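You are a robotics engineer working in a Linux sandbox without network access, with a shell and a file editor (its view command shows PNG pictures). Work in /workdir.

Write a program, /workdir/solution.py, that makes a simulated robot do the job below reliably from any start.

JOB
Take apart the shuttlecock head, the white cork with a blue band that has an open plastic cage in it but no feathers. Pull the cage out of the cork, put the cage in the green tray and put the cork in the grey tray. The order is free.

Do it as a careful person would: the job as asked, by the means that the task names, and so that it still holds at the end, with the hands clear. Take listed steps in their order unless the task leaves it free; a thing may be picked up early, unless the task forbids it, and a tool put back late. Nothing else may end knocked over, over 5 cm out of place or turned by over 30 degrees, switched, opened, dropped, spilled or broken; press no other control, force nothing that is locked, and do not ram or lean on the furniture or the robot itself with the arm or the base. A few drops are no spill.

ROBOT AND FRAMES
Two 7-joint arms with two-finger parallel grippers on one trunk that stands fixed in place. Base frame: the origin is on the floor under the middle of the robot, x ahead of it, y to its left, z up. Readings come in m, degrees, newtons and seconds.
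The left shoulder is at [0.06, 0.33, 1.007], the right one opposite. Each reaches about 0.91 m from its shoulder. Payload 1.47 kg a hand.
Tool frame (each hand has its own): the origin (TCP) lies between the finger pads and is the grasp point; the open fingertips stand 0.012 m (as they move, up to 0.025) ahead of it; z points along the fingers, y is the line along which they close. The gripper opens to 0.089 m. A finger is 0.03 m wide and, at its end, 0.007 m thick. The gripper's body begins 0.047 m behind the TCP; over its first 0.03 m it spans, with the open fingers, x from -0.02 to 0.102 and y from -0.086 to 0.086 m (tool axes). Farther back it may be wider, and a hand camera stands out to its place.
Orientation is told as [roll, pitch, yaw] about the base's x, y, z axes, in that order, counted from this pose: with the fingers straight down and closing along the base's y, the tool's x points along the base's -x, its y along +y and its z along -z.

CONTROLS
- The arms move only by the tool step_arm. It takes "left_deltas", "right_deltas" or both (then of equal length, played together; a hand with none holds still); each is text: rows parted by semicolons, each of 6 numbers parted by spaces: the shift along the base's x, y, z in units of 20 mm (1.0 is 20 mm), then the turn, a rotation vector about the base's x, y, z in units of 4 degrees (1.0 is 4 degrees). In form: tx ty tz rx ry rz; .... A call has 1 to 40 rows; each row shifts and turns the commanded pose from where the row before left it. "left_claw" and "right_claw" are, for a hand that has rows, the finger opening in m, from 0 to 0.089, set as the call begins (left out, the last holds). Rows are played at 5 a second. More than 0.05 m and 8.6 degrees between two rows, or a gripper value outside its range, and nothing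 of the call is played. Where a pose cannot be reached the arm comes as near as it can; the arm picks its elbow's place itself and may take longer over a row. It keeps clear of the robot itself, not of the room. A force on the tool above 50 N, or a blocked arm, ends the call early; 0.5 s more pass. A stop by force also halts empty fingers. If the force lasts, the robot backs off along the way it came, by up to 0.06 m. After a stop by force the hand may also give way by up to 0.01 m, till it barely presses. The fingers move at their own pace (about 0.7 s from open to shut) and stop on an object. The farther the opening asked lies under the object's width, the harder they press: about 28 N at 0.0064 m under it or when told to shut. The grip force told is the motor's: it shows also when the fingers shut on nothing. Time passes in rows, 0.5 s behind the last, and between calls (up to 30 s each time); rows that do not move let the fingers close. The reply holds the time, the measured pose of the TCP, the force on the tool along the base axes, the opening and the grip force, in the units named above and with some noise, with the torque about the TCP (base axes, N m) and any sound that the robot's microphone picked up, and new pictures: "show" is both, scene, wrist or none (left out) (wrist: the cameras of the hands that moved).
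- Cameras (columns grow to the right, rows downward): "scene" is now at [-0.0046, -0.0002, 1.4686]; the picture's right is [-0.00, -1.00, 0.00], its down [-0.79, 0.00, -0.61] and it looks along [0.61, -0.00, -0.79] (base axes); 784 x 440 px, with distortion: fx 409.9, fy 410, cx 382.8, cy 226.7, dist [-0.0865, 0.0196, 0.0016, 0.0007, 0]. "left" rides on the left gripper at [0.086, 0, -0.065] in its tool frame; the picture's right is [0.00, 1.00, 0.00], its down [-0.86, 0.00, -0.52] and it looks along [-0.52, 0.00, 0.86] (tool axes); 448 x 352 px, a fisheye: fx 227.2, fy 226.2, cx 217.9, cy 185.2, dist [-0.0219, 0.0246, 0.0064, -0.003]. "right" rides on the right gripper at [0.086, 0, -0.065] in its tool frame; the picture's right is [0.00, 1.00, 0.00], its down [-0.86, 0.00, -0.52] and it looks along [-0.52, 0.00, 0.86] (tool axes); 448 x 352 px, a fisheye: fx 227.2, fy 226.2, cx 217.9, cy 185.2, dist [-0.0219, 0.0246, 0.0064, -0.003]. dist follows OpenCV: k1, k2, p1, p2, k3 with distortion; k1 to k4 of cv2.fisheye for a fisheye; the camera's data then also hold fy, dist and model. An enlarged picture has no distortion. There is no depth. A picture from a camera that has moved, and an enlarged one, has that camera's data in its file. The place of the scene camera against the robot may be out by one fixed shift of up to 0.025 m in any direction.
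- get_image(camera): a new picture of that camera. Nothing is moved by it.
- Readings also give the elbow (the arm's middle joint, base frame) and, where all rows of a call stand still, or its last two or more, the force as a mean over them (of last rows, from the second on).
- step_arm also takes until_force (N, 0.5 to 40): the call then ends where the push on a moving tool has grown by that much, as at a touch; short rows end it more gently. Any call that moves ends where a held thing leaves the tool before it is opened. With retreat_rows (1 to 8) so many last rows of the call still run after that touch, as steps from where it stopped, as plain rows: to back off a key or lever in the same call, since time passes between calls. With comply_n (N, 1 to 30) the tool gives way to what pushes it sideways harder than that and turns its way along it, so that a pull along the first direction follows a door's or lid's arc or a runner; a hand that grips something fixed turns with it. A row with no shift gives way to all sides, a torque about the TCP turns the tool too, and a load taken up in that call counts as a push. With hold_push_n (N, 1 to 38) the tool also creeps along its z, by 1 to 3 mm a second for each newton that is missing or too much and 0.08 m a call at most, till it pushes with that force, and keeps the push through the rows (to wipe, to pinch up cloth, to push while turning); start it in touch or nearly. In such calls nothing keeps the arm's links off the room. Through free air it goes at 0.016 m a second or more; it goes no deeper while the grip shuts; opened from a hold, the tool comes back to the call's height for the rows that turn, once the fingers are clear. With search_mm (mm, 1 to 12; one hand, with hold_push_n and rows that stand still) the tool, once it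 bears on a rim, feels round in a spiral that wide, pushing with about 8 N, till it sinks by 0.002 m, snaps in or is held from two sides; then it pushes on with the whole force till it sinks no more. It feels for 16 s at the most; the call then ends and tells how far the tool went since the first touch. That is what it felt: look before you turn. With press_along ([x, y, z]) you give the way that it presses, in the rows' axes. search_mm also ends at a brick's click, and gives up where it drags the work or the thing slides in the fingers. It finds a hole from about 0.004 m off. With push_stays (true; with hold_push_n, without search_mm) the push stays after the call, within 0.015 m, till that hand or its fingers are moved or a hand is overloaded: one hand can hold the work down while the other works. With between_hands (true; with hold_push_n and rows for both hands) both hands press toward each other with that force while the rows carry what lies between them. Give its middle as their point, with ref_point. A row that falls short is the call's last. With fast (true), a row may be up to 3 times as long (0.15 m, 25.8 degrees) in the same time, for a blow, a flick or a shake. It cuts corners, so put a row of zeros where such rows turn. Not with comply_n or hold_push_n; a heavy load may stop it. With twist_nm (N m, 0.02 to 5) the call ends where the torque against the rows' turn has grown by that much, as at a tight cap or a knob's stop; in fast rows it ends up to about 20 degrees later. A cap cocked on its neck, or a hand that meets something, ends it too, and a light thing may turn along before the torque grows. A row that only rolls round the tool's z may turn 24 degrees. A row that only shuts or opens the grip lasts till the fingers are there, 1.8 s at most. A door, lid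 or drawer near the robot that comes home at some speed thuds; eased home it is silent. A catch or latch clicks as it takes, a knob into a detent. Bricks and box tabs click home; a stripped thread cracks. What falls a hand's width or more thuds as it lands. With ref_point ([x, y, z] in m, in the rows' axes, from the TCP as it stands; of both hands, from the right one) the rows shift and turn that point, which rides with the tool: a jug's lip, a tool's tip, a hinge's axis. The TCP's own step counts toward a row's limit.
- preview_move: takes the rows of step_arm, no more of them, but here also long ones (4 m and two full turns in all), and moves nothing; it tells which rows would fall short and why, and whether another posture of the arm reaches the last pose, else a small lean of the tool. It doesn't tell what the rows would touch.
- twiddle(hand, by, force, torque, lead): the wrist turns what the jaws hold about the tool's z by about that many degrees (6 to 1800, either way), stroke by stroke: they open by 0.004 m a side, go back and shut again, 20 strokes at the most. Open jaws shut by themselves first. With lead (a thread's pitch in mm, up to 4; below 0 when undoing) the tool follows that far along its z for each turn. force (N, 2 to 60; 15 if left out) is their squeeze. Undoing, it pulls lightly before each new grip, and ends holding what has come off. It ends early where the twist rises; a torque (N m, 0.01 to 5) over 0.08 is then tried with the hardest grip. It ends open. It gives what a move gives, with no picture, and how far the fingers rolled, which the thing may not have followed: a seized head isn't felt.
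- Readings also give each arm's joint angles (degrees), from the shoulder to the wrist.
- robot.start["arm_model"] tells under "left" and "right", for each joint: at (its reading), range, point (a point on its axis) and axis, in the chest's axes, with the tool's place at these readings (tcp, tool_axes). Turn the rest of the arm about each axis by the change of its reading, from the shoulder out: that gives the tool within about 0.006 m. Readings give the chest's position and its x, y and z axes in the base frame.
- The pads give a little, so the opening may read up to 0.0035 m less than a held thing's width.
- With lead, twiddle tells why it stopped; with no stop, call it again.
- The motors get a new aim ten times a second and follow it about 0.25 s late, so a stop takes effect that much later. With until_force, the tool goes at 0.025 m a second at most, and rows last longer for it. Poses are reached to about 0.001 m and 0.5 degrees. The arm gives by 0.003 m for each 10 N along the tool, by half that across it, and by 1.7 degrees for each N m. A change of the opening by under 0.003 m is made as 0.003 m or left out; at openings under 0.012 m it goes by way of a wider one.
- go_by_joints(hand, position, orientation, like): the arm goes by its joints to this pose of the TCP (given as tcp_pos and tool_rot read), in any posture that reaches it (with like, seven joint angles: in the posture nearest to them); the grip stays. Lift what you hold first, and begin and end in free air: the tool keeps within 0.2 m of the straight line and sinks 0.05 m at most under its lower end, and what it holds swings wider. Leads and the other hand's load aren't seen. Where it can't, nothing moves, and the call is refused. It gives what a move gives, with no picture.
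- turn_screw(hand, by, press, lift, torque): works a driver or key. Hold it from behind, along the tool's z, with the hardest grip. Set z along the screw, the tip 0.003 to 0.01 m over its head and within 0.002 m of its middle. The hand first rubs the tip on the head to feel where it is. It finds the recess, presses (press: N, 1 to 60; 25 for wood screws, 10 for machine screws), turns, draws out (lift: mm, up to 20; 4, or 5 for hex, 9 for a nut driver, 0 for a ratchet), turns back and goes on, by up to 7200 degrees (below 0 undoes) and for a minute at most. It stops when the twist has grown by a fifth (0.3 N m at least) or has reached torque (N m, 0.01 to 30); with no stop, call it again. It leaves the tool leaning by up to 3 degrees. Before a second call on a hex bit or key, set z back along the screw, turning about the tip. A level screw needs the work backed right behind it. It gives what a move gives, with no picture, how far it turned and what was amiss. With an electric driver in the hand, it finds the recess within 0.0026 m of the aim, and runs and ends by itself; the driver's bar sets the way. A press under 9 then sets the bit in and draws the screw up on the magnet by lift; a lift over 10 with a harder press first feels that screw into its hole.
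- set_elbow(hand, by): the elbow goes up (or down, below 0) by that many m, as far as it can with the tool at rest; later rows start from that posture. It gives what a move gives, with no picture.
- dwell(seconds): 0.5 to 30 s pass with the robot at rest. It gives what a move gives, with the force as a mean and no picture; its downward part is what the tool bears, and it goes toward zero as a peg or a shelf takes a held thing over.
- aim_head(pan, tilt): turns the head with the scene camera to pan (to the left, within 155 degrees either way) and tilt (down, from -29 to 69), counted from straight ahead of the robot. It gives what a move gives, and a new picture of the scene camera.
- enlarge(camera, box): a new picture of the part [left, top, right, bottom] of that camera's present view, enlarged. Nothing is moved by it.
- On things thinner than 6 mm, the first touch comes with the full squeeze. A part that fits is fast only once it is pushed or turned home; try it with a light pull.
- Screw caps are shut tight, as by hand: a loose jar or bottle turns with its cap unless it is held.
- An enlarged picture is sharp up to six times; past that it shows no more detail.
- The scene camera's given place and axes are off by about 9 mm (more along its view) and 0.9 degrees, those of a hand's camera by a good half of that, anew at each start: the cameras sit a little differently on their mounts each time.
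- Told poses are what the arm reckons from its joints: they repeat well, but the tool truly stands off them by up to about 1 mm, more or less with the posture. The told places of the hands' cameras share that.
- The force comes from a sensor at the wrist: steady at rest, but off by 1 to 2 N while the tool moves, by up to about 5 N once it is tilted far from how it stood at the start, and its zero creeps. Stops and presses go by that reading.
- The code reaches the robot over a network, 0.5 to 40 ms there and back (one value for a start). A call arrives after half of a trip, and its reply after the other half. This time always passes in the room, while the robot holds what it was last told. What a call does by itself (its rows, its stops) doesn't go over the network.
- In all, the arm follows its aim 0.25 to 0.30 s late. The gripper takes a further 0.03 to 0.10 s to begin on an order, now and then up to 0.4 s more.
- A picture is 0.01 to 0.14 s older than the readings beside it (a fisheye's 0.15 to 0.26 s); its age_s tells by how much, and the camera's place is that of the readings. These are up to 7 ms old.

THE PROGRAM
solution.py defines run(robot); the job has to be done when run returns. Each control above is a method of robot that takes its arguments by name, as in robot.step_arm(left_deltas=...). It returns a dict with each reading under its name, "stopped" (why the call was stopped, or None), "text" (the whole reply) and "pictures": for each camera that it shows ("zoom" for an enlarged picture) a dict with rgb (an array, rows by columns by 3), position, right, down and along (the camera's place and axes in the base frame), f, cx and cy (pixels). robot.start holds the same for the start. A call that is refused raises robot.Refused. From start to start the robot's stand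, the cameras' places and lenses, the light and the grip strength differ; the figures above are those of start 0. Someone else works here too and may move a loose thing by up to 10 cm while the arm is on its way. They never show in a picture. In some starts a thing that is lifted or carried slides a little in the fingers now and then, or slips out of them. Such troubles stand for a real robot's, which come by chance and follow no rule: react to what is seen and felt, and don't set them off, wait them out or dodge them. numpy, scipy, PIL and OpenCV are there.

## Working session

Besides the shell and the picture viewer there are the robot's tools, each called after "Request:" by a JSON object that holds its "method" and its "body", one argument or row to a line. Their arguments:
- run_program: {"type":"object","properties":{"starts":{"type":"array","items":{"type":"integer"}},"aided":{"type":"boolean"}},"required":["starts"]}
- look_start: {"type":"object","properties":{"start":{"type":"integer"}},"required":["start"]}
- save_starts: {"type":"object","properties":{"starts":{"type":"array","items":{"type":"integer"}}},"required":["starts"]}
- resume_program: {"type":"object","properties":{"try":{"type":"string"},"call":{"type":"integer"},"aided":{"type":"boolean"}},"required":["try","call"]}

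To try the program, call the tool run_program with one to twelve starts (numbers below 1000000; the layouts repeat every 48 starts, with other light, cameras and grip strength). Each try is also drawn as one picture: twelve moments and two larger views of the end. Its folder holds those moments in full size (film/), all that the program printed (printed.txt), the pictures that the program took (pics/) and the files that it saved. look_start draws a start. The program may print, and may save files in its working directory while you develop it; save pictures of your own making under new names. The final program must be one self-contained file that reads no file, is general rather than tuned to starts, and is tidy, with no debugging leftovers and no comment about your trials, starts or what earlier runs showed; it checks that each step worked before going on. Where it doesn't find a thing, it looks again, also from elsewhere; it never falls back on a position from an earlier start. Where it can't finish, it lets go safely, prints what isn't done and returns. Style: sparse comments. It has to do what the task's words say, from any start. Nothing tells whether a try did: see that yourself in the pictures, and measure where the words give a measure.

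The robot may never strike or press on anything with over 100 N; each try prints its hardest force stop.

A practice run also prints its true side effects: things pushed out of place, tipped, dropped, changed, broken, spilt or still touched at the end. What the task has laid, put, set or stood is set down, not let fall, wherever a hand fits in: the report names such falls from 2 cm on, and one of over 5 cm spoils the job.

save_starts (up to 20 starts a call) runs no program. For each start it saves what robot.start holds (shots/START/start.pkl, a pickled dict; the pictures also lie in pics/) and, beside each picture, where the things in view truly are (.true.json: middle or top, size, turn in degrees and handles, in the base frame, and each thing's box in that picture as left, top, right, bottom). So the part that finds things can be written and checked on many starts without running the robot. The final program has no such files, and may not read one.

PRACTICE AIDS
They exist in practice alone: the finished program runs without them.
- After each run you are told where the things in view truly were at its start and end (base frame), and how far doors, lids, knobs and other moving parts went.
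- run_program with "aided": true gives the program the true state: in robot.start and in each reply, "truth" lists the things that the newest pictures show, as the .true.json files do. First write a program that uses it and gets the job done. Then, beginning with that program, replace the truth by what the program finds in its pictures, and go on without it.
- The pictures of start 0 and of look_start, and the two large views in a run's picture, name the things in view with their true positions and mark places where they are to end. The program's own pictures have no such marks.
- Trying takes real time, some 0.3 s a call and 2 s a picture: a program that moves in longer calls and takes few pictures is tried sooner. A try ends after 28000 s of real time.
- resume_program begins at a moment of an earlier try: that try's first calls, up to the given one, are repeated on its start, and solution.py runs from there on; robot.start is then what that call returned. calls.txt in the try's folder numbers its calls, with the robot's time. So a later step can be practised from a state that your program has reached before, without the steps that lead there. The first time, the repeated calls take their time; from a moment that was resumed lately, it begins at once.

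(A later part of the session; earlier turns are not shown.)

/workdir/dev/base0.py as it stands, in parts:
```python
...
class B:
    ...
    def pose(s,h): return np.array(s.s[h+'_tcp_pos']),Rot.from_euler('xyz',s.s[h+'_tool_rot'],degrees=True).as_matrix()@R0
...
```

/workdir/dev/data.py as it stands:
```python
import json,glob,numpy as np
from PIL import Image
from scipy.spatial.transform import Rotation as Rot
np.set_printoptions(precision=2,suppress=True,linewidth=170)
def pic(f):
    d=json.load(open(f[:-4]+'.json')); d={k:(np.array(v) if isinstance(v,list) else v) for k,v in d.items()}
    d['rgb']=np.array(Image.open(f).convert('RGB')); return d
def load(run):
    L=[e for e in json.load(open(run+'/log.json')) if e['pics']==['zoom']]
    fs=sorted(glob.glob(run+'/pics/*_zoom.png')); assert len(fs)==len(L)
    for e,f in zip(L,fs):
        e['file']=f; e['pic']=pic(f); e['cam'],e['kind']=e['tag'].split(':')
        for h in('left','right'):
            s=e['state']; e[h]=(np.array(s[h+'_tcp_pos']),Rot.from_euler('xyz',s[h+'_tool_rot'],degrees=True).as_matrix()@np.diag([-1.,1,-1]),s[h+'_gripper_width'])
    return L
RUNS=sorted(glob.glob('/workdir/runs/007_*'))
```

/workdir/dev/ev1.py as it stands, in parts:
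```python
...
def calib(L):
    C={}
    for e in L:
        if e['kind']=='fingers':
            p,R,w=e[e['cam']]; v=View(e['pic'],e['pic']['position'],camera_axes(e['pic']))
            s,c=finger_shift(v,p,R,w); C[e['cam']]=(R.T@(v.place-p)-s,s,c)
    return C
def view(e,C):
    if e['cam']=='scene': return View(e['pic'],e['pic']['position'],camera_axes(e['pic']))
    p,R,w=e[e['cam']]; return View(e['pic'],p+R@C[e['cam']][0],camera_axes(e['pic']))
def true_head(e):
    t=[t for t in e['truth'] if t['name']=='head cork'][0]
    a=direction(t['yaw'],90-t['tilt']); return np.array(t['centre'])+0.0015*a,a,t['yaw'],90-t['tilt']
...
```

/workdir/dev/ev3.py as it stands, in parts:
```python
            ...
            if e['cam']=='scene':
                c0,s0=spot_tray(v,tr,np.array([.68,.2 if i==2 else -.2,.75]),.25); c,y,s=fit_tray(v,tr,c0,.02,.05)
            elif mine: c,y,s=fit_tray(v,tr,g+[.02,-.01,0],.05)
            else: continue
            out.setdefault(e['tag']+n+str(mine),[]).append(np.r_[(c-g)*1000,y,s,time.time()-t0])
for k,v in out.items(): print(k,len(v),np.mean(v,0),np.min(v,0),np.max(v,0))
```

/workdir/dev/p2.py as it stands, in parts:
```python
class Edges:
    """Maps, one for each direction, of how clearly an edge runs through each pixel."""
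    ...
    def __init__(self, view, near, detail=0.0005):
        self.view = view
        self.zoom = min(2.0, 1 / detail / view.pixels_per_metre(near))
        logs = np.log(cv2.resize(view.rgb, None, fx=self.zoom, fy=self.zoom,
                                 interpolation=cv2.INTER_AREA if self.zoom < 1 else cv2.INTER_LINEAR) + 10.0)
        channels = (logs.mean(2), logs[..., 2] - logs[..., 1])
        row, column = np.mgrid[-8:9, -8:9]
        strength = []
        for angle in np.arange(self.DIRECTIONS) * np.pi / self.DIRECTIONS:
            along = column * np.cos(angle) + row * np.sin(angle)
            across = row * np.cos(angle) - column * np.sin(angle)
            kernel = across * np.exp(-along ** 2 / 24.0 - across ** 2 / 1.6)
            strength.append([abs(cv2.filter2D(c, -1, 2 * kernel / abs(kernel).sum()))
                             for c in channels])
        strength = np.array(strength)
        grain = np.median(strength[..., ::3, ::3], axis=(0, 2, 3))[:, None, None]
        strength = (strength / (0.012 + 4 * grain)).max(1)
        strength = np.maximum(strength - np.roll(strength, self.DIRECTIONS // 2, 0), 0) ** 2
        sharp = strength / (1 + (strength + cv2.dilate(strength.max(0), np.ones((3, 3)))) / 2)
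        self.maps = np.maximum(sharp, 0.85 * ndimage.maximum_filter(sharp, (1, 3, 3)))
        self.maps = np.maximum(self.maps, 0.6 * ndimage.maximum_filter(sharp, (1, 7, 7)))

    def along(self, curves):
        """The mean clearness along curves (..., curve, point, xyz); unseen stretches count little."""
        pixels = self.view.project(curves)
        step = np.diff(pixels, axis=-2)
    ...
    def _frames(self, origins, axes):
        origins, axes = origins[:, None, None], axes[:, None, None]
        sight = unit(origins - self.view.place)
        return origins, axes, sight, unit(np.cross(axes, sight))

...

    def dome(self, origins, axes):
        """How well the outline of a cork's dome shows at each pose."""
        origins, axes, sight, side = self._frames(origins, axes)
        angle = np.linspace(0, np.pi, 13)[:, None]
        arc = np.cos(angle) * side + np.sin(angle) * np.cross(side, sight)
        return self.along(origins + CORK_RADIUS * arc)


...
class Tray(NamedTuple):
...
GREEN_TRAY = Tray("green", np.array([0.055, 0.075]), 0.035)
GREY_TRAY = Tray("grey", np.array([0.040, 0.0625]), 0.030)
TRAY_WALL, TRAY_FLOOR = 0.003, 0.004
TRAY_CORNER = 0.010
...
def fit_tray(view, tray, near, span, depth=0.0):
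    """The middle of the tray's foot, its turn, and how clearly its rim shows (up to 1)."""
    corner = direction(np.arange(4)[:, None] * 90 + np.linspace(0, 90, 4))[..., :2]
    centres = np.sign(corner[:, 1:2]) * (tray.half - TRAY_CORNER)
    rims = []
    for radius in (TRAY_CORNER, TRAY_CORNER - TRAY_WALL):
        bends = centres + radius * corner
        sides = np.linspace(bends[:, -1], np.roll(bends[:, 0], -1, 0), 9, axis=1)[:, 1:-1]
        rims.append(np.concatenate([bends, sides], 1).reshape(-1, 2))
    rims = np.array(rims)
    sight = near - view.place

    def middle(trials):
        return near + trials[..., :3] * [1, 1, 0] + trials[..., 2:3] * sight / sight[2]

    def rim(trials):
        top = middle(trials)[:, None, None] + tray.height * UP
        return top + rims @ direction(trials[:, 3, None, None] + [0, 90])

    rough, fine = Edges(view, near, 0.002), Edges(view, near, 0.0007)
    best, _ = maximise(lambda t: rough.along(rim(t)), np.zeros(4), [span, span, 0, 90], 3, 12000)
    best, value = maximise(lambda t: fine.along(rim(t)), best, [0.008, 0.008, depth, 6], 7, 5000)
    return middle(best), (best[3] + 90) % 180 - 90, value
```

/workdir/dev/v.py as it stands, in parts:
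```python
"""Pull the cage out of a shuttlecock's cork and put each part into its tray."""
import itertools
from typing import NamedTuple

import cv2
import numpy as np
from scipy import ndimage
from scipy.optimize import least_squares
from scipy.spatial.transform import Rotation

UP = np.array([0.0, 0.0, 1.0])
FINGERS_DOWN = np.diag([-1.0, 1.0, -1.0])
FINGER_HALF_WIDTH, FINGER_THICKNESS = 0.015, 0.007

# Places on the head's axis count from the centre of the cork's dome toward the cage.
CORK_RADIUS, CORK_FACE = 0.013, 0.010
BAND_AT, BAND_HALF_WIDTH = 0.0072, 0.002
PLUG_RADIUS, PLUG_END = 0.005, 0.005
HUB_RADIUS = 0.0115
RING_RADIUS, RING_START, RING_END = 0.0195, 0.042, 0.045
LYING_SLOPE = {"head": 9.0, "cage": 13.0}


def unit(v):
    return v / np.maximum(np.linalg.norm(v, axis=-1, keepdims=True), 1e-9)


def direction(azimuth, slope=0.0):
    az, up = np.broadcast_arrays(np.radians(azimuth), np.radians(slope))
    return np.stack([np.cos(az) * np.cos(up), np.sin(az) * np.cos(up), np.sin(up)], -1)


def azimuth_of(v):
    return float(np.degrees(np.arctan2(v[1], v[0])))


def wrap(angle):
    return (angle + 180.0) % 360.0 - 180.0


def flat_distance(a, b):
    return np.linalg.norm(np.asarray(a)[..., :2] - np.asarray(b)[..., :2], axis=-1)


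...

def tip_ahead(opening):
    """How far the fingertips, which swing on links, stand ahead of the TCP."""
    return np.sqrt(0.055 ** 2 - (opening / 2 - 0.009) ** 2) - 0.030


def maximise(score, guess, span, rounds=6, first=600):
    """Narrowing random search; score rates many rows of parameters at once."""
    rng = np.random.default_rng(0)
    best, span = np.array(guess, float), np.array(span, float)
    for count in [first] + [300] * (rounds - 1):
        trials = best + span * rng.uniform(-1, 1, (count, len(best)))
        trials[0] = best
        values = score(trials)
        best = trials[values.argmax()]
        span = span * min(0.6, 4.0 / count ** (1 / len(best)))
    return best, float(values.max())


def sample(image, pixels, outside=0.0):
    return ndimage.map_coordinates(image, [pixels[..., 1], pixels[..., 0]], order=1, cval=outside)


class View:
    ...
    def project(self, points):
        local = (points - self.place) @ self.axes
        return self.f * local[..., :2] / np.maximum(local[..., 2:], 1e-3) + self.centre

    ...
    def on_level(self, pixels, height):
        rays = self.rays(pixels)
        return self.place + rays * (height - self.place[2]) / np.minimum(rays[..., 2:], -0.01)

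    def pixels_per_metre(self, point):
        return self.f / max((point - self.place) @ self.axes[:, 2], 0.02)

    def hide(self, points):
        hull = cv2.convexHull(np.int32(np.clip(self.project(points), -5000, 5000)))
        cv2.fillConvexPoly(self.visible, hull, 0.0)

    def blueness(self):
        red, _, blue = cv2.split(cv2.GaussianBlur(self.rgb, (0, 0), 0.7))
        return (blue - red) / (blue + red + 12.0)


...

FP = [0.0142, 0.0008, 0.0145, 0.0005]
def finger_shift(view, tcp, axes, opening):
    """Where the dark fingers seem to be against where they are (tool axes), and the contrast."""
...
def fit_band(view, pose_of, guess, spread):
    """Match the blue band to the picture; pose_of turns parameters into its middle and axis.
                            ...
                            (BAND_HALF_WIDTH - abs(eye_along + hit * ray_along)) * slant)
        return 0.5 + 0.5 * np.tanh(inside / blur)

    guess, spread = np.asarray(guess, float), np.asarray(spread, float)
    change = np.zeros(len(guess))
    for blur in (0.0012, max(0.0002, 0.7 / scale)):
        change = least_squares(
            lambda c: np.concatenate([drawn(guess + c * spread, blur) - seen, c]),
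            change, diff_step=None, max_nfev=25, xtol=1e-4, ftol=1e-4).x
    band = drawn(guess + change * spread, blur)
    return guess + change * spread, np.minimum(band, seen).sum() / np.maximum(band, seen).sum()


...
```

```bash
cd /workdir/dev; python3 - <<'E'
s=open('p1.py').read()
a=s.index("def maximise"); b=s.index("def sample")
s=s[:a]+'''def maximise(score, guess, span, rounds=6, first=600):
    """Narrowing random search about the best few; score rates many rows of parameters at once."""
    rng = np.random.default_rng(0)
    leaders, span = np.array([guess], float), np.array(span, float)
    for step, count in enumerate([first] + [500] * (rounds - 1)):
        trials = leaders[np.arange(count) % len(leaders)]
        trials[len(leaders):] += span * rng.uniform(-1, 1, (count - len(leaders), len(span)))
        values = np.concatenate([score(part) for part in np.array_split(trials, count // 500)])
        leaders = trials[np.argsort(-values)[:max(2, 24 >> step)]]
        span = span * min(0.6, 3.0 / count ** (1 / np.count_nonzero(span)) if step == 0 else 1)
    return leaders[0], float(values.max())


'''+s[b:]
open('p1.py','w').write(s)
s=open('ev3.py').read()
s=s.replace("c0,.02,.05","c0,.04,.05").replace("y,s,time.time()-t0","y,s,s0,time.time()-t0")
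open('ev3.py','w').write(s)
E
cat p1.py p2.py > v.py; python3 ev3.py | grep -i tray
cat > ev5.py <<'E'
from ev1 import *
# mean edge profile across the rim, at true pose
for tr,n,cam in((GREEN_TRAY,'frames tray','left'),(GREY_TRAY,'corks tray','right')):
  prof=[]
  offs=np.arange(-7,4,.5)/1000
  for r in RUNS:
    L=load(r); C=calib(L)
    for e in L:
        if e['cam']==cam and e['kind']=='trayafter':
            v=view(e,C); g=np.array([t for t in e['truth'] if t['name']==n][0]['centre']); g[2]=.75+tr.height
            P=[]
            for o in([1,0],[0,1],[-1,0],[0,-1]):
                o=np.array(o); pts=(o+np.linspace(-.6,.6,30)[:,None]*o[::-1])*tr.half+offs[:,None,None]*o
                P.append(sample(v.grey,v.project(g+np.concatenate([pts,0*pts[...,:1]],-1))).mean(1))
            prof.append(P)
  print(n); print(' '.join('%4.1f'%o for o in offs*1000))
  for p in np.mean(prof,0): print(' '.join('%4d'%x for x in p))
for cam,kind in(('left','hover'),('right','hover')):
  res=[]
  for r in RUNS:
    L=load(r); C=calib(L); e=[e for e in L if e['tag']==cam+':'+kind][0]; v=view(e,C); S,a,az,sl=true_head(e)
    x,o=fit_band(v,lambda x:(np.r_[x[:2],.7641],direction(x[2],9)),np.r_[(S+BAND_AT*a)[:2],84],[.01,.01,20]); a=direction(x[2],9); S=np.r_[x[:2],.7641]-BAND_AT*a
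    E=Edges(v,S,.0004); side=unit(np.cross(a,UP)); an=np.linspace(0,6.283,41)[:,None]; c=np.cos(an)*side+np.sin(an)*np.cross(a,side)
    res.append([E.along((S+s*a+.0192*c)[None]) for s in np.arange(39,48,.5)/1000]+[x[2]])
  print(np.mean(res,0))
E
python3 ev5.py
```

```text
scene:tileframes trayTrue 6 [ 0.92  2.38 12.05  0.24  0.81  0.72  1.29] [-14.8   -4.84   1.13  -0.25   0.76   0.71   1.22] [ 8.81 10.56 20.78  1.01  0.84  0.73  1.36]
scene:tilecorks trayFalse 6 [-28.48 408.26  12.5  -14.29   0.59   0.38   1.42] [-99.53 359.85 -65.16 -89.88   0.46   0.35   1.26] [ 67.7  456.7   61.7   87.73   0.7    0.44   1.54]
scene:tileframes trayFalse 6 [ -68.99 -273.32  -50.21    0.61    0.39    0.08    1.18] [-207.21 -601.4   -72.26  -89.26    0.32    0.03    0.85] [74.51 -1.18  0.43 89.97  0.59  0.16  1.42]
scene:tilecorks trayTrue 6 [6.1  0.85 6.95 0.01 0.82 0.57 1.37] [-14.62  -7.85   1.99  -0.49   0.78   0.48   1.18] [15.18  8.61 13.62  0.58  0.84  0.68  1.6 ]
left:trayframes trayTrue 6 [-0.53 -0.09  0.   -0.02  0.68  0.    0.48] [-0.82 -1.95  0.   -0.42  0.63  0.    0.41] [-0.11  1.59  0.    0.26  0.7   0.    0.53]
left:trayafterframes trayTrue 6 [-0.12 -0.1   0.    0.02  0.75  0.    0.47] [-1.14 -2.18  0.   -0.4   0.7   0.    0.39] [0.96 1.4  0.   0.26 0.78 0.   0.54]
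right:traycorks trayTrue 6 [-0.47  0.6   0.   -0.06  0.71  0.    0.44] [-0.66 -0.62  0.   -0.79  0.7   0.    0.36] [-0.17  2.07  0.    0.3   0.72  0.    0.51]
right:trayaftercorks trayTrue 6 [-0.65  0.24  0.    0.03  0.75  0.    0.45] [-0.85 -0.51  0.   -0.11  0.73  0.    0.39] [-0.49  1.08  0.    0.15  0.77  0.    0.53]
frames tray
-7.0 -6.5 -6.0 -5.5 -5.0 -4.5 -4.0 -3.5 -3.0 -2.5 -2.0 -1.5 -1.0 -0.5  0.0  0.5  1.0  1.5  2.0  2.5  3.0  3.5
  65   65   64   64   63   63   64   70   79   85   84   77   68   60   56   57   58   60   62   65   69   68
  49   50   51   53   57   62   65   67   73   81   91   99  107  116  123  127  130  131  132  132  133  134
  39   39   40   41   42   45   49   55   62   70   81   97  113  124  129  129  129  130  131  131  132  132
  54   55   55   55   55   56   58   62   65   68   73   79   87   93   99  104  106  107  108  109  111  112
corks tray
-7.0 -6.5 -6.0 -5.5 -5.0 -4.5 -4.0 -3.5 -3.0 -2.5 -2.0 -1.5 -1.0 -0.5  0.0  0.5  1.0  1.5  2.0  2.5  3.0  3.5
  33   34   34   34   34   35   36   52   76   86   88   82   74   67   63   62   60   60   60   60   61   64
  46   48   51   53   56   58   61   65   70   75   79   80   81   82   86   88   89   90   91   92   94   94
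  43   44   46   48   49   51   54   59   67   76   86   96  106  118  124  124  125  126  127  127  128  129
  38   41   43   45   48   51   57   66   77   86   94  102  108  112  115  117  118  120  121  122  123  124
[ 0.19  0.35  0.47  0.53  0.53  0.47  0.38  0.23  0.31  0.48  0.58  0.68  0.65  0.54  0.4   0.25  0.15  0.09 83.36]
[ 0.3   0.39  0.48  0.57  0.6   0.56  0.54  0.44  0.37  0.45  0.43  0.49  0.5   0.46  0.48  0.37  0.33  0.3  82.93]
```

```bash
cd /workdir/dev; sed -i 's/^RING_RADIUS, RING_START, RING_END = .*/RING_RADIUS, RING_START, RING_END = 0.0195, 0.041, 0.045/' p1.py
sed -i 's/for radius in (TRAY_CORNER, TRAY_CORNER - TRAY_WALL)/for radius in (TRAY_CORNER - 0.0006, TRAY_CORNER - TRAY_WALL)/; s/TRAY_WALL, TRAY_FLOOR = 0.003,/TRAY_WALL, TRAY_FLOOR = 0.0033,/' p2.py; cat p1.py p2.py > v.py
cat > ev6.py <<'E'
from ev1 import *
def contents(view,tray,middle,turn,radius,height):
    xs,ys=(np.arange(-h,h,0.001) for h in tray.half+0.01)
    grid=np.stack(np.meshgrid(xs,ys,indexing='ij'),-1); axes=direction([turn,turn+90])
    pixels=view.project(middle+height*UP+grid@axes)
    at_rim=(view.on_level(pixels,middle[2]+tray.height)-middle)@axes.T
    inside=(abs(at_rim)<tray.half-TRAY_WALL-0.001).all(-1)&(abs(grid)<tray.half-0.002).all(-1)
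    rgb=np.stack([sample(c,pixels) for c in cv2.split(cv2.GaussianBlur(view.rgb,(0,0),1.0))],-1)+5
    ratio=np.log(rgb/np.percentile(rgb[inside],35,axis=0))
    return rgb,ratio,inside
rows=[];zs={}
for r in RUNS:
    L=load(r); C=calib(L); col=[]
    T={t['name']:t for e in L for t in e['truth']}
    print(T['head cork']['tilt'],[t['tilt'] for t in [e for e in L if e['tag']=='left:trayafter'][0]['truth'] if t['name']=='stalk frame'],end='; ')
    for e in L:
        if e['kind'] in('tray','trayafter'):
            v=view(e,C); tr,n=(GREEN_TRAY,'frames tray') if e['cam']=='left' else (GREY_TRAY,'corks tray')
            g=np.array(T[n]['centre']); g[2]=.75
            c,y,s=fit_tray(v,tr,g+[.01,.01,.012],.04,.03); zs.setdefault(e['tag'],[]).append(np.r_[(c-g)*1000,s])
            if e['kind']=='tray': continue
            rgb,ratio,inside=contents(v,tr,c,y,0,0.014)
            f=ratio[...,0] if tr is GREEN_TRAY else ratio.max(-1)
            ch=(ratio[...,0]+ratio[...,2])/2-ratio[...,1] if tr is GREEN_TRAY else np.ptp(ratio,axis=-1)
            col+=[cv2.resize(np.uint8(np.clip(i,0,255)),(200,140)) for i in (np.dstack([f*inside*170]*3),np.dstack([ch*inside*350]*3))]
    v=view(L[2],C); logs=np.log(cv2.GaussianBlur(v.rgb,(0,0),1.5)+10); bg=np.log(np.float32(cv2.medianBlur(np.uint8(v.rgb),151))+10); d=logs-bg
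    m=np.dstack([(np.ptp(d,axis=2)>0.06),(d.mean(2)<-0.7),np.ptp(d,axis=2)>0.04])*255
    col.append(cv2.resize(np.uint8(m[:,200:]),(200,150),interpolation=cv2.INTER_AREA))
    rows.append(np.vstack(col))
print()
for k,v in zs.items(): print(k,np.array(v)[:,2],np.mean(v,0))
Image.fromarray(np.hstack(rows)).save('../pics/m.png')
E
python3 ev6.py
```

```text
78 [76, 180]; 66 [76, 180]; 68 [76, 180]; 57 [76, 180]; 78 [76, 180]; 67 [76, 180]; 
left:tray [-19.56  -1.63  -2.59   5.8   -1.27  -1.78] [-8.25  1.15 -3.5   0.66]
left:trayafter [-1.16 -1.25 -2.25 -3.27 -1.13 -1.12] [-0.75 -0.25 -1.69  0.82]
right:tray [-1.13  7.9  10.7   9.3   8.87 11.14] [-20.09  -4.49   7.8    0.56]
right:trayafter [-3.23 -0.71 -3.13 -3.13 21.29 -4.2 ] [-3.84  2.63  1.15  0.76]
```

View /workdir/pics/m.png

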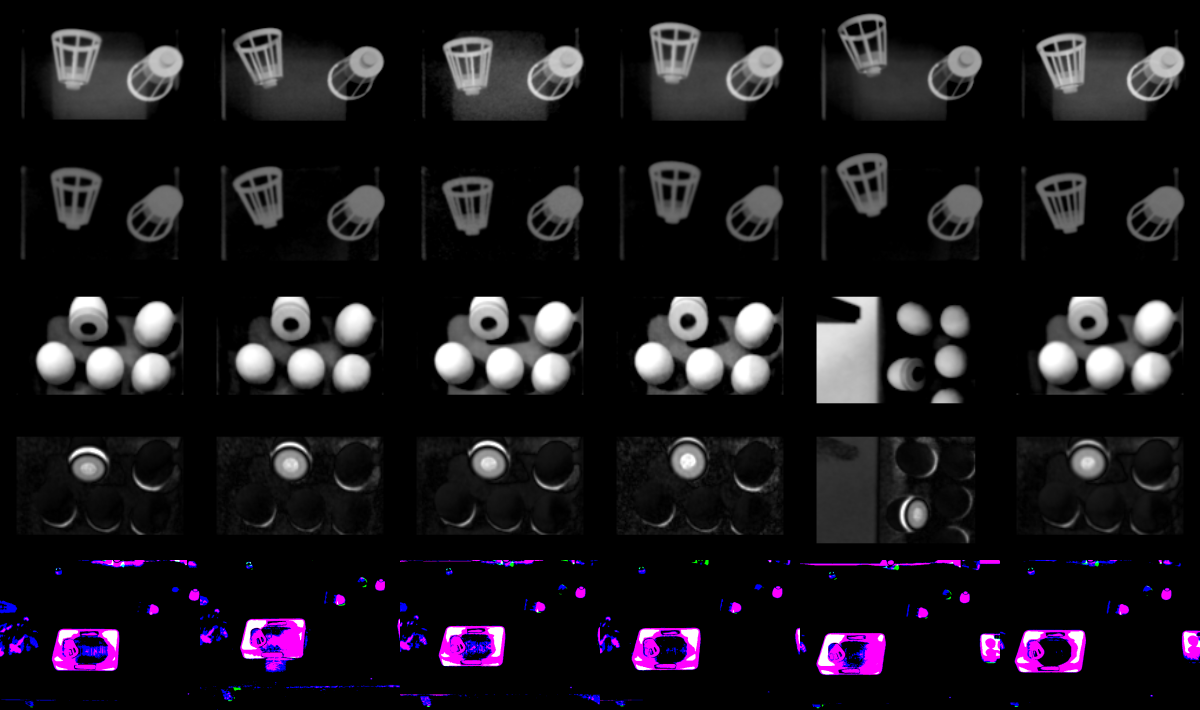

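```bash
cd /workdir/dev; python3 - <<'E'
s=open('p1.py').read()
a=s.index('import itertools'); b=s.index('def unit')
s=s[:a]+'''import itertools
from dataclasses import dataclass
from typing import NamedTuple

import cv2
import numpy as np
from scipy import ndimage
from scipy.optimize import least_squares
from scipy.spatial import cKDTree
from scipy.spatial.transform import Rotation

UP = np.array([0.0, 0.0, 1.0])
FINGERS_DOWN = np.diag([-1.0, 1.0, -1.0])
FINGER_HALF_WIDTH, FINGER_THICKNESS = 0.015, 0.007
WRIST_BEHIND, WRIST_ASIDE = 0.247, 0.076
EASY_STRETCH, FULL_STRETCH = 0.615, 0.644  # shoulder to wrist
REST_OPENING = 0.055

# Places on the head's axis count from the centre of the cork's dome toward the cage.
CORK_RADIUS, CORK_FACE = 0.013, 0.010
BAND_AT, BAND_HALF_WIDTH = 0.0072, 0.002
HUB_RADIUS = 0.0115
RING_RADIUS, RING_START, RING_END = 0.0195, 0.041, 0.045
PROFILE = {  # (place on the axis, radius)
    "cork": [(-CORK_RADIUS * np.cos(a), CORK_RADIUS * np.sin(a))
             for a in np.radians(range(0, 91, 15))] + [(CORK_FACE, CORK_RADIUS)],
    "cage": [(0.005, 0.005), (CORK_FACE, HUB_RADIUS), (RING_START, RING_RADIUS),
             (RING_END, RING_RADIUS)],
}
PROFILE["head"] = PROFILE["cork"] + PROFILE["cage"]
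RESTING_SLOPES = {  # (slope of the axis, play) in degrees, the usual one first
    "head": [(9, 0)],
    "cork": [(20, 45), (-90, 0)],
    "cage": [(14, 0), (90, 0), (-90, 0)],
}

TRAY_WALL, TRAY_FLOOR, TRAY_CORNER = 0.0033, 0.004, 0.010
USUAL_TABLE_HEIGHT = 0.74  # where the measuring of it begins
CARRY_HEIGHT = 0.042
PULL_TILT = 62.0
TOUCH_FORCE = 3.5


class Grip(NamedTuple):
    turn: float  # of the tool's azimuth against the part's
    at: float
    width: float
    cost: float


PULLING_GRIP = Grip(0, -0.0014, 0.026, 0.5)  # leaves the cage free for the other hand
GRIPS = {
    "head": [Grip(90, 0.016, 0.058, 0), Grip(-90, 0.016, 0.058, 0), PULLING_GRIP,
             Grip(180, 0.043, 0.039, 1)],
    "cork": [Grip(0, 0.002, 0.026, 0), Grip(180, 0.002, 0.026, 0),
             Grip(90, 0.001, 0.028, 2), Grip(-90, 0.001, 0.028, 2)],
    "cage": [Grip(0, 0.043, 0.039, 0), Grip(180, 0.043, 0.039, 0),
             Grip(90, 0.026, 0.041, 2), Grip(-90, 0.026, 0.041, 2)],
}


class Setback(Exception):
    """A step did not work; the job goes on from the state that it left."""


'''+s[b:]
s=s.replace("FP = [0.0142, 0.0008, 0.0145, 0.0005]\n","").replace("FP[0]","0.0142").replace("FP[1]","0.0008").replace("FP[2]","0.0145").replace("FP[3]","0.0005").replace("diff_step=None, ","")
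a=s.index('def maximise')
s=s[:a]+'''def finger_points(opening):
    """Points on one finger, its back and its links, in tool axes."""
    half, tip = opening / 2, tip_ahead(opening)
    boxes = [(FINGER_HALF_WIDTH, FINGER_THICKNESS, tip - 0.038, tip),
             (0.010, 0.013, tip - 0.045, tip - 0.007),
             (0.016, 0.042, -0.075, tip - 0.055)]
    return np.array([point for width, thickness, back, front in boxes
                     for point in itertools.product(np.linspace(-width, width, 5),
                                                    (half, half + thickness),
                                                    np.linspace(back, front, 6))])


def gripper_points(opening):
    finger = finger_points(opening)
    return np.concatenate([finger, finger * [1, -1, 1]])


class Part(NamedTuple):
    kind: str
    origin: np.ndarray
    axis: np.ndarray

    def seen_from(self, place, axes):
        return Part(self.kind, (self.origin - place) @ axes, self.axis @ axes)

    def carried_by(self, place, axes):
        return Part(self.kind, place + axes @ self.origin, axes @ self.axis)

    def surface(self, margin=0.0):
        across = np.linalg.svd(self.axis[None])[2][1:]
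        circle = direction(np.arange(0, 360, 30))[:, :2] @ across
        return np.concatenate([self.origin + at * self.axis + (radius + margin) * circle
                               for at, radius in PROFILE[self.kind]])


def resting_height(kind, slope):
    """The height of a part's origin over what it lies on."""
    at, radius = np.array(PROFILE[kind]).T
    slope = np.radians(slope)[..., None]
    return (radius * np.cos(slope) - at * np.sin(slope)).max(-1)


'''+s[a:]
s=s.replace('''def wrap(angle)''','''def slope_of(v):
    return float(np.degrees(np.arctan2(v[2], np.hypot(v[0], v[1]))))


def wrap(angle)''')
s=s.replace('''def tip_ahead''','''def lean_of(axes):
    """The azimuth and tilt that tool_axes takes."""
    return np.degrees([np.arctan2(axes[0, 1], -axes[1, 1]), np.arctan2(axes[2, 0], -axes[2, 2])])


def tip_ahead''')
open('p1.py','w').write(s)

s=open('p2.py').read()
s=s[:s.index('    def dome(self')]+'''    def cork(self, origins, axes):
        """How well a cork's dome and the near rim of its face show at each pose."""
        origins, axes, sight, side = self._frames(origins, axes)
        angle = np.linspace(0, np.pi, 13)[:, None]
        across, out = CORK_RADIUS * np.cos(angle) * side, CORK_RADIUS * np.sin(angle)
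        dome = self.along(origins + across + out * np.cross(side, sight))
        rim = self.along(origins + CORK_FACE * axes + across + out * np.cross(axes, side))
        return 0.7 * dome + 0.3 * rim

    def band(self, origins, axes):
        """How much of the near half of the band's middle line is blue at each pose."""
        origins, axes, _, side = self._frames(origins, axes)
        angle = np.linspace(0.3, np.pi - 0.3, 11)[:, None]
        arc = np.cos(angle) * side + np.sin(angle) * np.cross(axes, side)
        pixels = self.view.project(origins + BAND_AT * axes + CORK_RADIUS * arc)
        return sample(self.blue, pixels).mean((-1, -2))


def patches(view, mask, level, smallest, longest):
    """The places of the patches in a mask, limited by their area (m2) and diagonal (m)."""
    _, _, stats, centres = cv2.connectedComponentsWithStats(np.uint8(mask & (view.visible > 0.5)))
    spots = []
    for (_, _, width, height, area), centre in zip(stats[1:], centres[1:]):
        spot = view.on_level(centre, level + 0.018)
        scale = view.pixels_per_metre(spot)
        if area / scale ** 2 > smallest and 0.01 < np.hypot(width, height) / scale < longest:
            spots.append(spot)
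    return spots


def blue_spots(view, level):
    blue = view.blueness()
    return patches(view, blue > np.median(blue) + 0.25, level, 12e-6, 0.055)


def busy_spots(view, level, earlier=None):
    """Places with many edges, leaving out the edges of an earlier picture of the same view."""
    middle = view.on_level(np.array(view.grey.shape[::-1]) / 2, level)
    scale = view.pixels_per_metre(middle)
    edges = Edges(view, middle, 0.0007).maps.max(0) > 0.5
    if earlier is not None:
        edges &= ndimage.maximum_filter(Edges(earlier, middle, 0.0007).maps.max(0), 3) < 0.5
    edges = cv2.resize(np.float32(edges), view.grey.shape[::-1]) * view.visible
    density = cv2.GaussianBlur(edges, (0, 0), 0.012 * scale)
    peaks = (density == ndimage.maximum_filter(density, int(0.04 * scale))) & (density > 0.15)
    return list(view.on_level(np.argwhere(peaks)[:, ::-1], level + 0.018))


def fit_part(view, kind, spot, level, depth=0.0):
    """A part of this kind resting near the spot: (clearness, part), or None if there is none.

    The level that it rests on may be off by depth.
    """
    edges = Edges(view, spot)
    sight = (spot - view.place) / (spot - view.place)[2]
    anchor, span = (0.027, 0.018) if kind == "cage" else (BAND_AT, 0.012)

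    def poses(trials):
        axes = direction(trials[:, 3], trials[:, 4])
        origins = spot + trials[:, :3] - anchor * axes
        origins[:, 2] = level + resting_height(kind, trials[:, 4])
        return origins + trials[:, 2:3] * sight, axes

    def score(trials):
        origins, axes = poses(trials)
        cage = 0 if kind == "cork" else edges.cage(origins, axes)
        cork = 0 if kind == "cage" else edges.cork(origins, axes) + edges.band(origins, axes)
        return cage + cork / 2

    fits = []
    for slope, play in RESTING_SLOPES[kind]:
        best, _ = maximise(score, [0, 0, 0, 0, slope], [span, span, 0, 180, play], 4, 8000)
        fits.append(maximise(score, best, [0.003, 0.003, depth, 8, play / 4], 8, 2000))
    best, clearness = max(fits, key=lambda fit: fit[1])
    if kind != "cork" and edges.cage(*poses(best[None]))[0] < 0.3:
        return None
    if kind != "cage":
        def band_pose(parameters):
            (origin,), (axis,) = poses(parameters[None])
            return origin + BAND_AT * axis, axis

        spread = [0.002, 0.002, 0, 5, 5] if kind == "cork" else [0.002, 0.002, 0, 0.3, 0]
        best, overlap = fit_band(view, band_pose, best, spread)
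        if overlap < 0.5:
            return None
    (origin,), (axis,) = poses(best[None])
    return clearness, Part(kind, origin, axis)


def other_things(view, level, part):
    """Points of the things around a part that differ in colour from the table."""
    view.hide(part.surface(0.005))
    logs = np.log(cv2.GaussianBlur(view.rgb, (0, 0), 2.0) + 10.0)
    logs -= np.median(logs, axis=(0, 1))
    mask = ((np.ptp(logs, axis=2) > 0.08) | (logs.mean(2) < -1.0)) & (view.visible > 0.5)
    mask = ndimage.binary_opening(mask, iterations=3)
    return view.on_level(np.argwhere(mask[::4, ::4])[:, ::-1] * 4, level + CORK_RADIUS)


@dataclass
class Tray:
    colour: str
    takes: str
    half: np.ndarray
    height: float
    middle: np.ndarray = None  # of its foot
    turn: float = 0.0
    contents: tuple = ()
    count_before: int = None
    served: bool = False

    @property
    def axes(self):
        return direction([self.turn, self.turn + 90])

    def inset(self, points):
        """How far points lie inside the tray's outer wall; below zero outside it."""
        over = abs((points - self.middle) @ self.axes.T) - self.half + TRAY_CORNER
        return (TRAY_CORNER - np.linalg.norm(np.maximum(over, 0), axis=-1)
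                - np.minimum(over.max(-1), 0))

    def wall_gap(self, points):
        beside = abs(self.inset(points) - TRAY_WALL / 2) - TRAY_WALL / 2
        above = points[..., 2] - self.middle[2] - self.height
        return np.where(above > 0, np.hypot(np.maximum(beside, 0), above), beside)

    def room(self, points):
        """How far points over the tray's floor are from its wall and from what is in it."""
        inset = self.inset(points) - TRAY_WALL
        below_rim = points[..., 2] < self.middle[2] + self.height
        gap = np.where(below_rim, inset, self.wall_gap(points)) - 0.001
        radius, shoulder = (CORK_RADIUS, 0.011) if self.takes == "cork" else (0.027, 0.025)
        for centre in self.contents:
            above = np.maximum(points[..., 2] - self.middle[2] - TRAY_FLOOR - shoulder, 0)
            gap = np.minimum(gap, np.hypot(flat_distance(points, centre), above) - radius)
        return gap

    def spot(self, view, near, span):
        """How much the likeliest place of the tray stands out by its colour, and that place."""
        logs = np.log(cv2.GaussianBlur(view.rgb, (0, 0), 1.0) + 10.0)
        logs -= np.median(logs, axis=(0, 1))
        if self.colour == "green":
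            likeness = 3.0 * (logs[..., 1] - logs[..., ::2].max(2))
        else:
            likeness = -1.5 * logs.max(2) - 8.0 * np.maximum(np.ptp(logs, axis=2) - 0.25, 0)
        likeness = np.clip(likeness, 0, 1) * view.visible
        outward = np.array([[1, 0], [0, 1], [-1, 0], [0, -1]])[:, None]
        border = (outward + np.linspace(-0.7, 0.7, 6)[:, None] * outward[..., ::-1]) * self.half

        def contrast(trials):
            axes = direction(trials[:, 3, None, None] + [0, 90])
            inside, outside = (
                sample(likeness, view.project(trials[:, None, None, :3] + ring @ axes), 0.3).mean(-1)
                for ring in (border - 0.008 * outward, border + 0.025 * outward))
            return ((inside - outside).mean(1) + (inside - outside).min(1)) / 2

        guess = np.append(near + self.height / 2 * UP, 0)
        best, value = maximise(contrast, guess, [span, span, 0, 90], 4, 30000)
        return value, best[:3] - self.height / 2 * UP

    def fit(self, view, near, turn_span, depth=0.0):
        """Take the tray's place from its rim in the picture; tells whether that showed clearly."""
        corner = direction(np.arange(4)[:, None] * 90 + np.linspace(0, 90, 4))[..., :2]
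        centres = np.sign(corner[:, 1:2]) * (self.half - TRAY_CORNER)
        rims = []
        for radius in (TRAY_CORNER - 0.0008, TRAY_CORNER - TRAY_WALL):
            bends = centres + radius * corner
            sides = np.linspace(bends[:, -1], np.roll(bends[:, 0], -1, 0), 9, axis=1)[:, 1:-1]
            rims.append(np.concatenate([bends, sides], 1).reshape(-1, 2))
        sight = (near - view.place) / (near - view.place)[2]

        def middle(trials):
            return near + trials[..., :3] * [1, 1, 0] + trials[..., 2:3] * sight

        def score(edges):
            return lambda trials: edges.along(
                middle(trials)[:, None, None] + self.height * UP
                + np.array(rims) @ direction(trials[:, 3, None, None] + [0, 90]))

        best, _ = maximise(score(Edges(view, near, 0.002)), [0, 0, 0, self.turn],
                           [0.04, 0.04, depth, turn_span], 4, 16000)
        best, clearness = maximise(score(Edges(view, near, 0.0007)), best,
                                   [0.008, 0.008, depth, 6], 8, 6000)
        if clearness < 0.55:
            return False
        self.middle, self.turn = middle(best), best[3]
        return True

    def read_contents(self, view):
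        """Take the places of the pale things in the tray from a picture from above."""
        steps = [np.arange(-half, half, 0.001) for half in self.half + 0.01]
        grid = self.middle + 0.016 * UP + np.stack(np.meshgrid(*steps), -1) @ self.axes
        pixels = view.project(grid)
        inside = ((self.inset(view.on_level(pixels, self.middle[2] + self.height)) > 0.005)
                  & (self.inset(grid) > TRAY_WALL) & (sample(view.visible, pixels) > 0.5))
        if inside.mean() < 0.2:
            raise Setback(f"the {self.colour} tray is hidden")
        smooth = cv2.GaussianBlur(view.rgb, (0, 0), 1.0)
        logs = np.log(np.stack([sample(c, pixels) for c in cv2.split(smooth)], -1) + 5.0)
        if self.colour == "green":
            green = logs[..., 1] - logs[..., ::2].mean(-1)
            pale = ndimage.binary_closing(inside & (green < 0.6 * np.median(green[inside])),
                                          iterations=7)
            radius, apart = 16, 34
        else:
            logs -= np.percentile(logs[inside], 35, axis=0)
            bright = logs.max(-1) > max(0.6, 0.58 * np.percentile(logs.max(-1)[inside], 99))
            pale = inside & (bright | (np.ptp(logs, axis=-1) > 0.25))
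            radius, apart = 12, 20
        disc = np.float32(np.hypot(*np.mgrid[-radius:radius + 1, -radius:radius + 1]) <= radius)
        filled = cv2.filter2D(np.float32(pale), -1, disc / disc.sum())
        filled = cv2.GaussianBlur(filled, (0, 0), 1.5)
        self.contents = ()
        while filled.max() > 0.45:
            centre = grid.reshape(-1, 3)[filled.argmax()]
            self.contents += (centre,)
            pale &= flat_distance(grid, centre) > (apart - 5) / 1000
            filled = np.minimum(filled, cv2.filter2D(np.float32(pale), -1, disc / disc.sum()))
            filled[flat_distance(grid, centre) < apart / 1000] = 0
'''
s=s.replace('''        self.maps = np.maximum(self.maps, 0.6 * ndimage.maximum_filter(sharp, (1, 7, 7)))
''','''        self.maps = np.maximum(self.maps, 0.6 * ndimage.maximum_filter(sharp, (1, 7, 7)))
        blue = view.blueness()
        self.blue = cv2.GaussianBlur(np.clip((blue - np.median(blue) - 0.1) / 0.3, 0, 1), (0, 0),
                                     0.001 * view.pixels_per_metre(near))
''')
open('p2.py','w').write(s)
E
cat p1.py p2.py > v.py
cat > ev3.py <<'E'
from ev1 import *
out={}
for r in RUNS:
    L=load(r); C=calib(L)
    T={t['name']:t for e in L[::-1] for t in e['truth']}
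    for i,e in enumerate(L):
        v=view(e,C); t0=time.time()
        if e['kind'] in('hover','head') or i in(2,3):
            S=true_head(e)[0]
            for sp in blue_spots(v,0.75):
                f=fit_part(v,'head',sp,.753,0.008 if e['cam']!='scene' else 0)
                if flat_distance(sp,S)>.06: out.setdefault('other',[]).append([f is not None]); continue
                out.setdefault(e['tag'],[]).append(np.r_[(f[1].origin-S)*1000,azimuth_of(f[1].axis),f[0],time.time()-t0] if f else [np.nan]*6)
        if e['kind'] in('tray','trayafter'):
            tr,n=(Tray('green','cage',np.array([.055,.075]),.035),'frames tray') if e['cam']=='left' else (Tray('grey','cork',np.array([.04,.0625]),.03),'corks tray')
            g=np.array(T[n]['centre']); g[2]=.75; d=.03*(e['kind']!='tray')
            p,R,w=e[e['cam']]
            for sg in(1,-1): v.hide(p+(finger_points(w)*[1,sg,1])@R.T)
            ok=tr.fit(v,g+[.02,.01,d/2],25,d); tr.read_contents(v)
            err=[min(flat_distance(c,t['centre']) for t in e['truth'])*1000 for c in tr.contents]
            out.setdefault(e['tag'],[]).append(np.r_[(tr.middle-g)*1000,tr.turn,len(tr.contents),np.median(err),max(err),time.time()-t0])
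for k,v in out.items(): print(k,len(v),np.mean(v,0),np.min(v,0),np.max(v,0))
E
python3 ev3.py
```

```text
other 49 [0.] [False] [False]
scene:tile 12 [13.94  3.68  2.69 84.64  1.18  8.  ] [-15.92  -3.23   2.69  82.24   1.12   2.23] [30.4  12.89  2.69 85.47  1.23 16.96]
scene:head 12 [12.48  3.13  2.7  85.12  1.38  0.75] [-16.06  -4.35   2.69  84.38   1.31   0.65] [30.27 12.64  2.72 86.01  1.42  0.81]
left:hover 6 [ 0.41  0.37 -0.46 83.38  1.41  0.61] [-0.13 -0.28 -1.89 82.93  1.36  0.55] [ 0.83  1.62  0.47 83.69  1.47  0.65]
right:hover 6 [-0.12  0.38  0.45 83.54  1.5   0.62] [-0.89 -0.34 -0.44 82.78  1.47  0.59] [ 0.59  0.94  1.77 84.18  1.53  0.64]
left:tray 6 [ 0.07 -0.87  0.    0.08  2.   20.25 33.93  0.62] [-0.29 -2.44  0.   -0.39  2.   18.61 31.69  0.55] [ 0.59  1.02  0.    0.68  2.   21.87 36.9   0.67]
left:trayafter 6 [ 0.01 -0.27 -1.34  0.    2.   10.38 16.13  0.58] [-1.02 -0.94 -2.69 -0.41  2.    9.49 14.31  0.52] [ 0.79  0.69 -0.56  0.39  2.   11.3  18.18  0.61]
right:tray 6 [ 0.    0.23  0.   -0.23  4.    4.1   6.36  0.54] [-0.32 -0.41  0.   -0.68  4.    3.41  4.62  0.51] [0.24 0.83 0.   0.16 4.   4.41 7.87 0.58]
right:trayafter 6 [-0.85  0.63 -1.96  0.26  5.    3.41  3.98  0.52] [-1.43 -0.43 -3.79 -0.12  5.    2.31  2.73  0.49] [ 0.1   1.83 -0.42  0.81  5.    4.89  5.19  0.56]
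```

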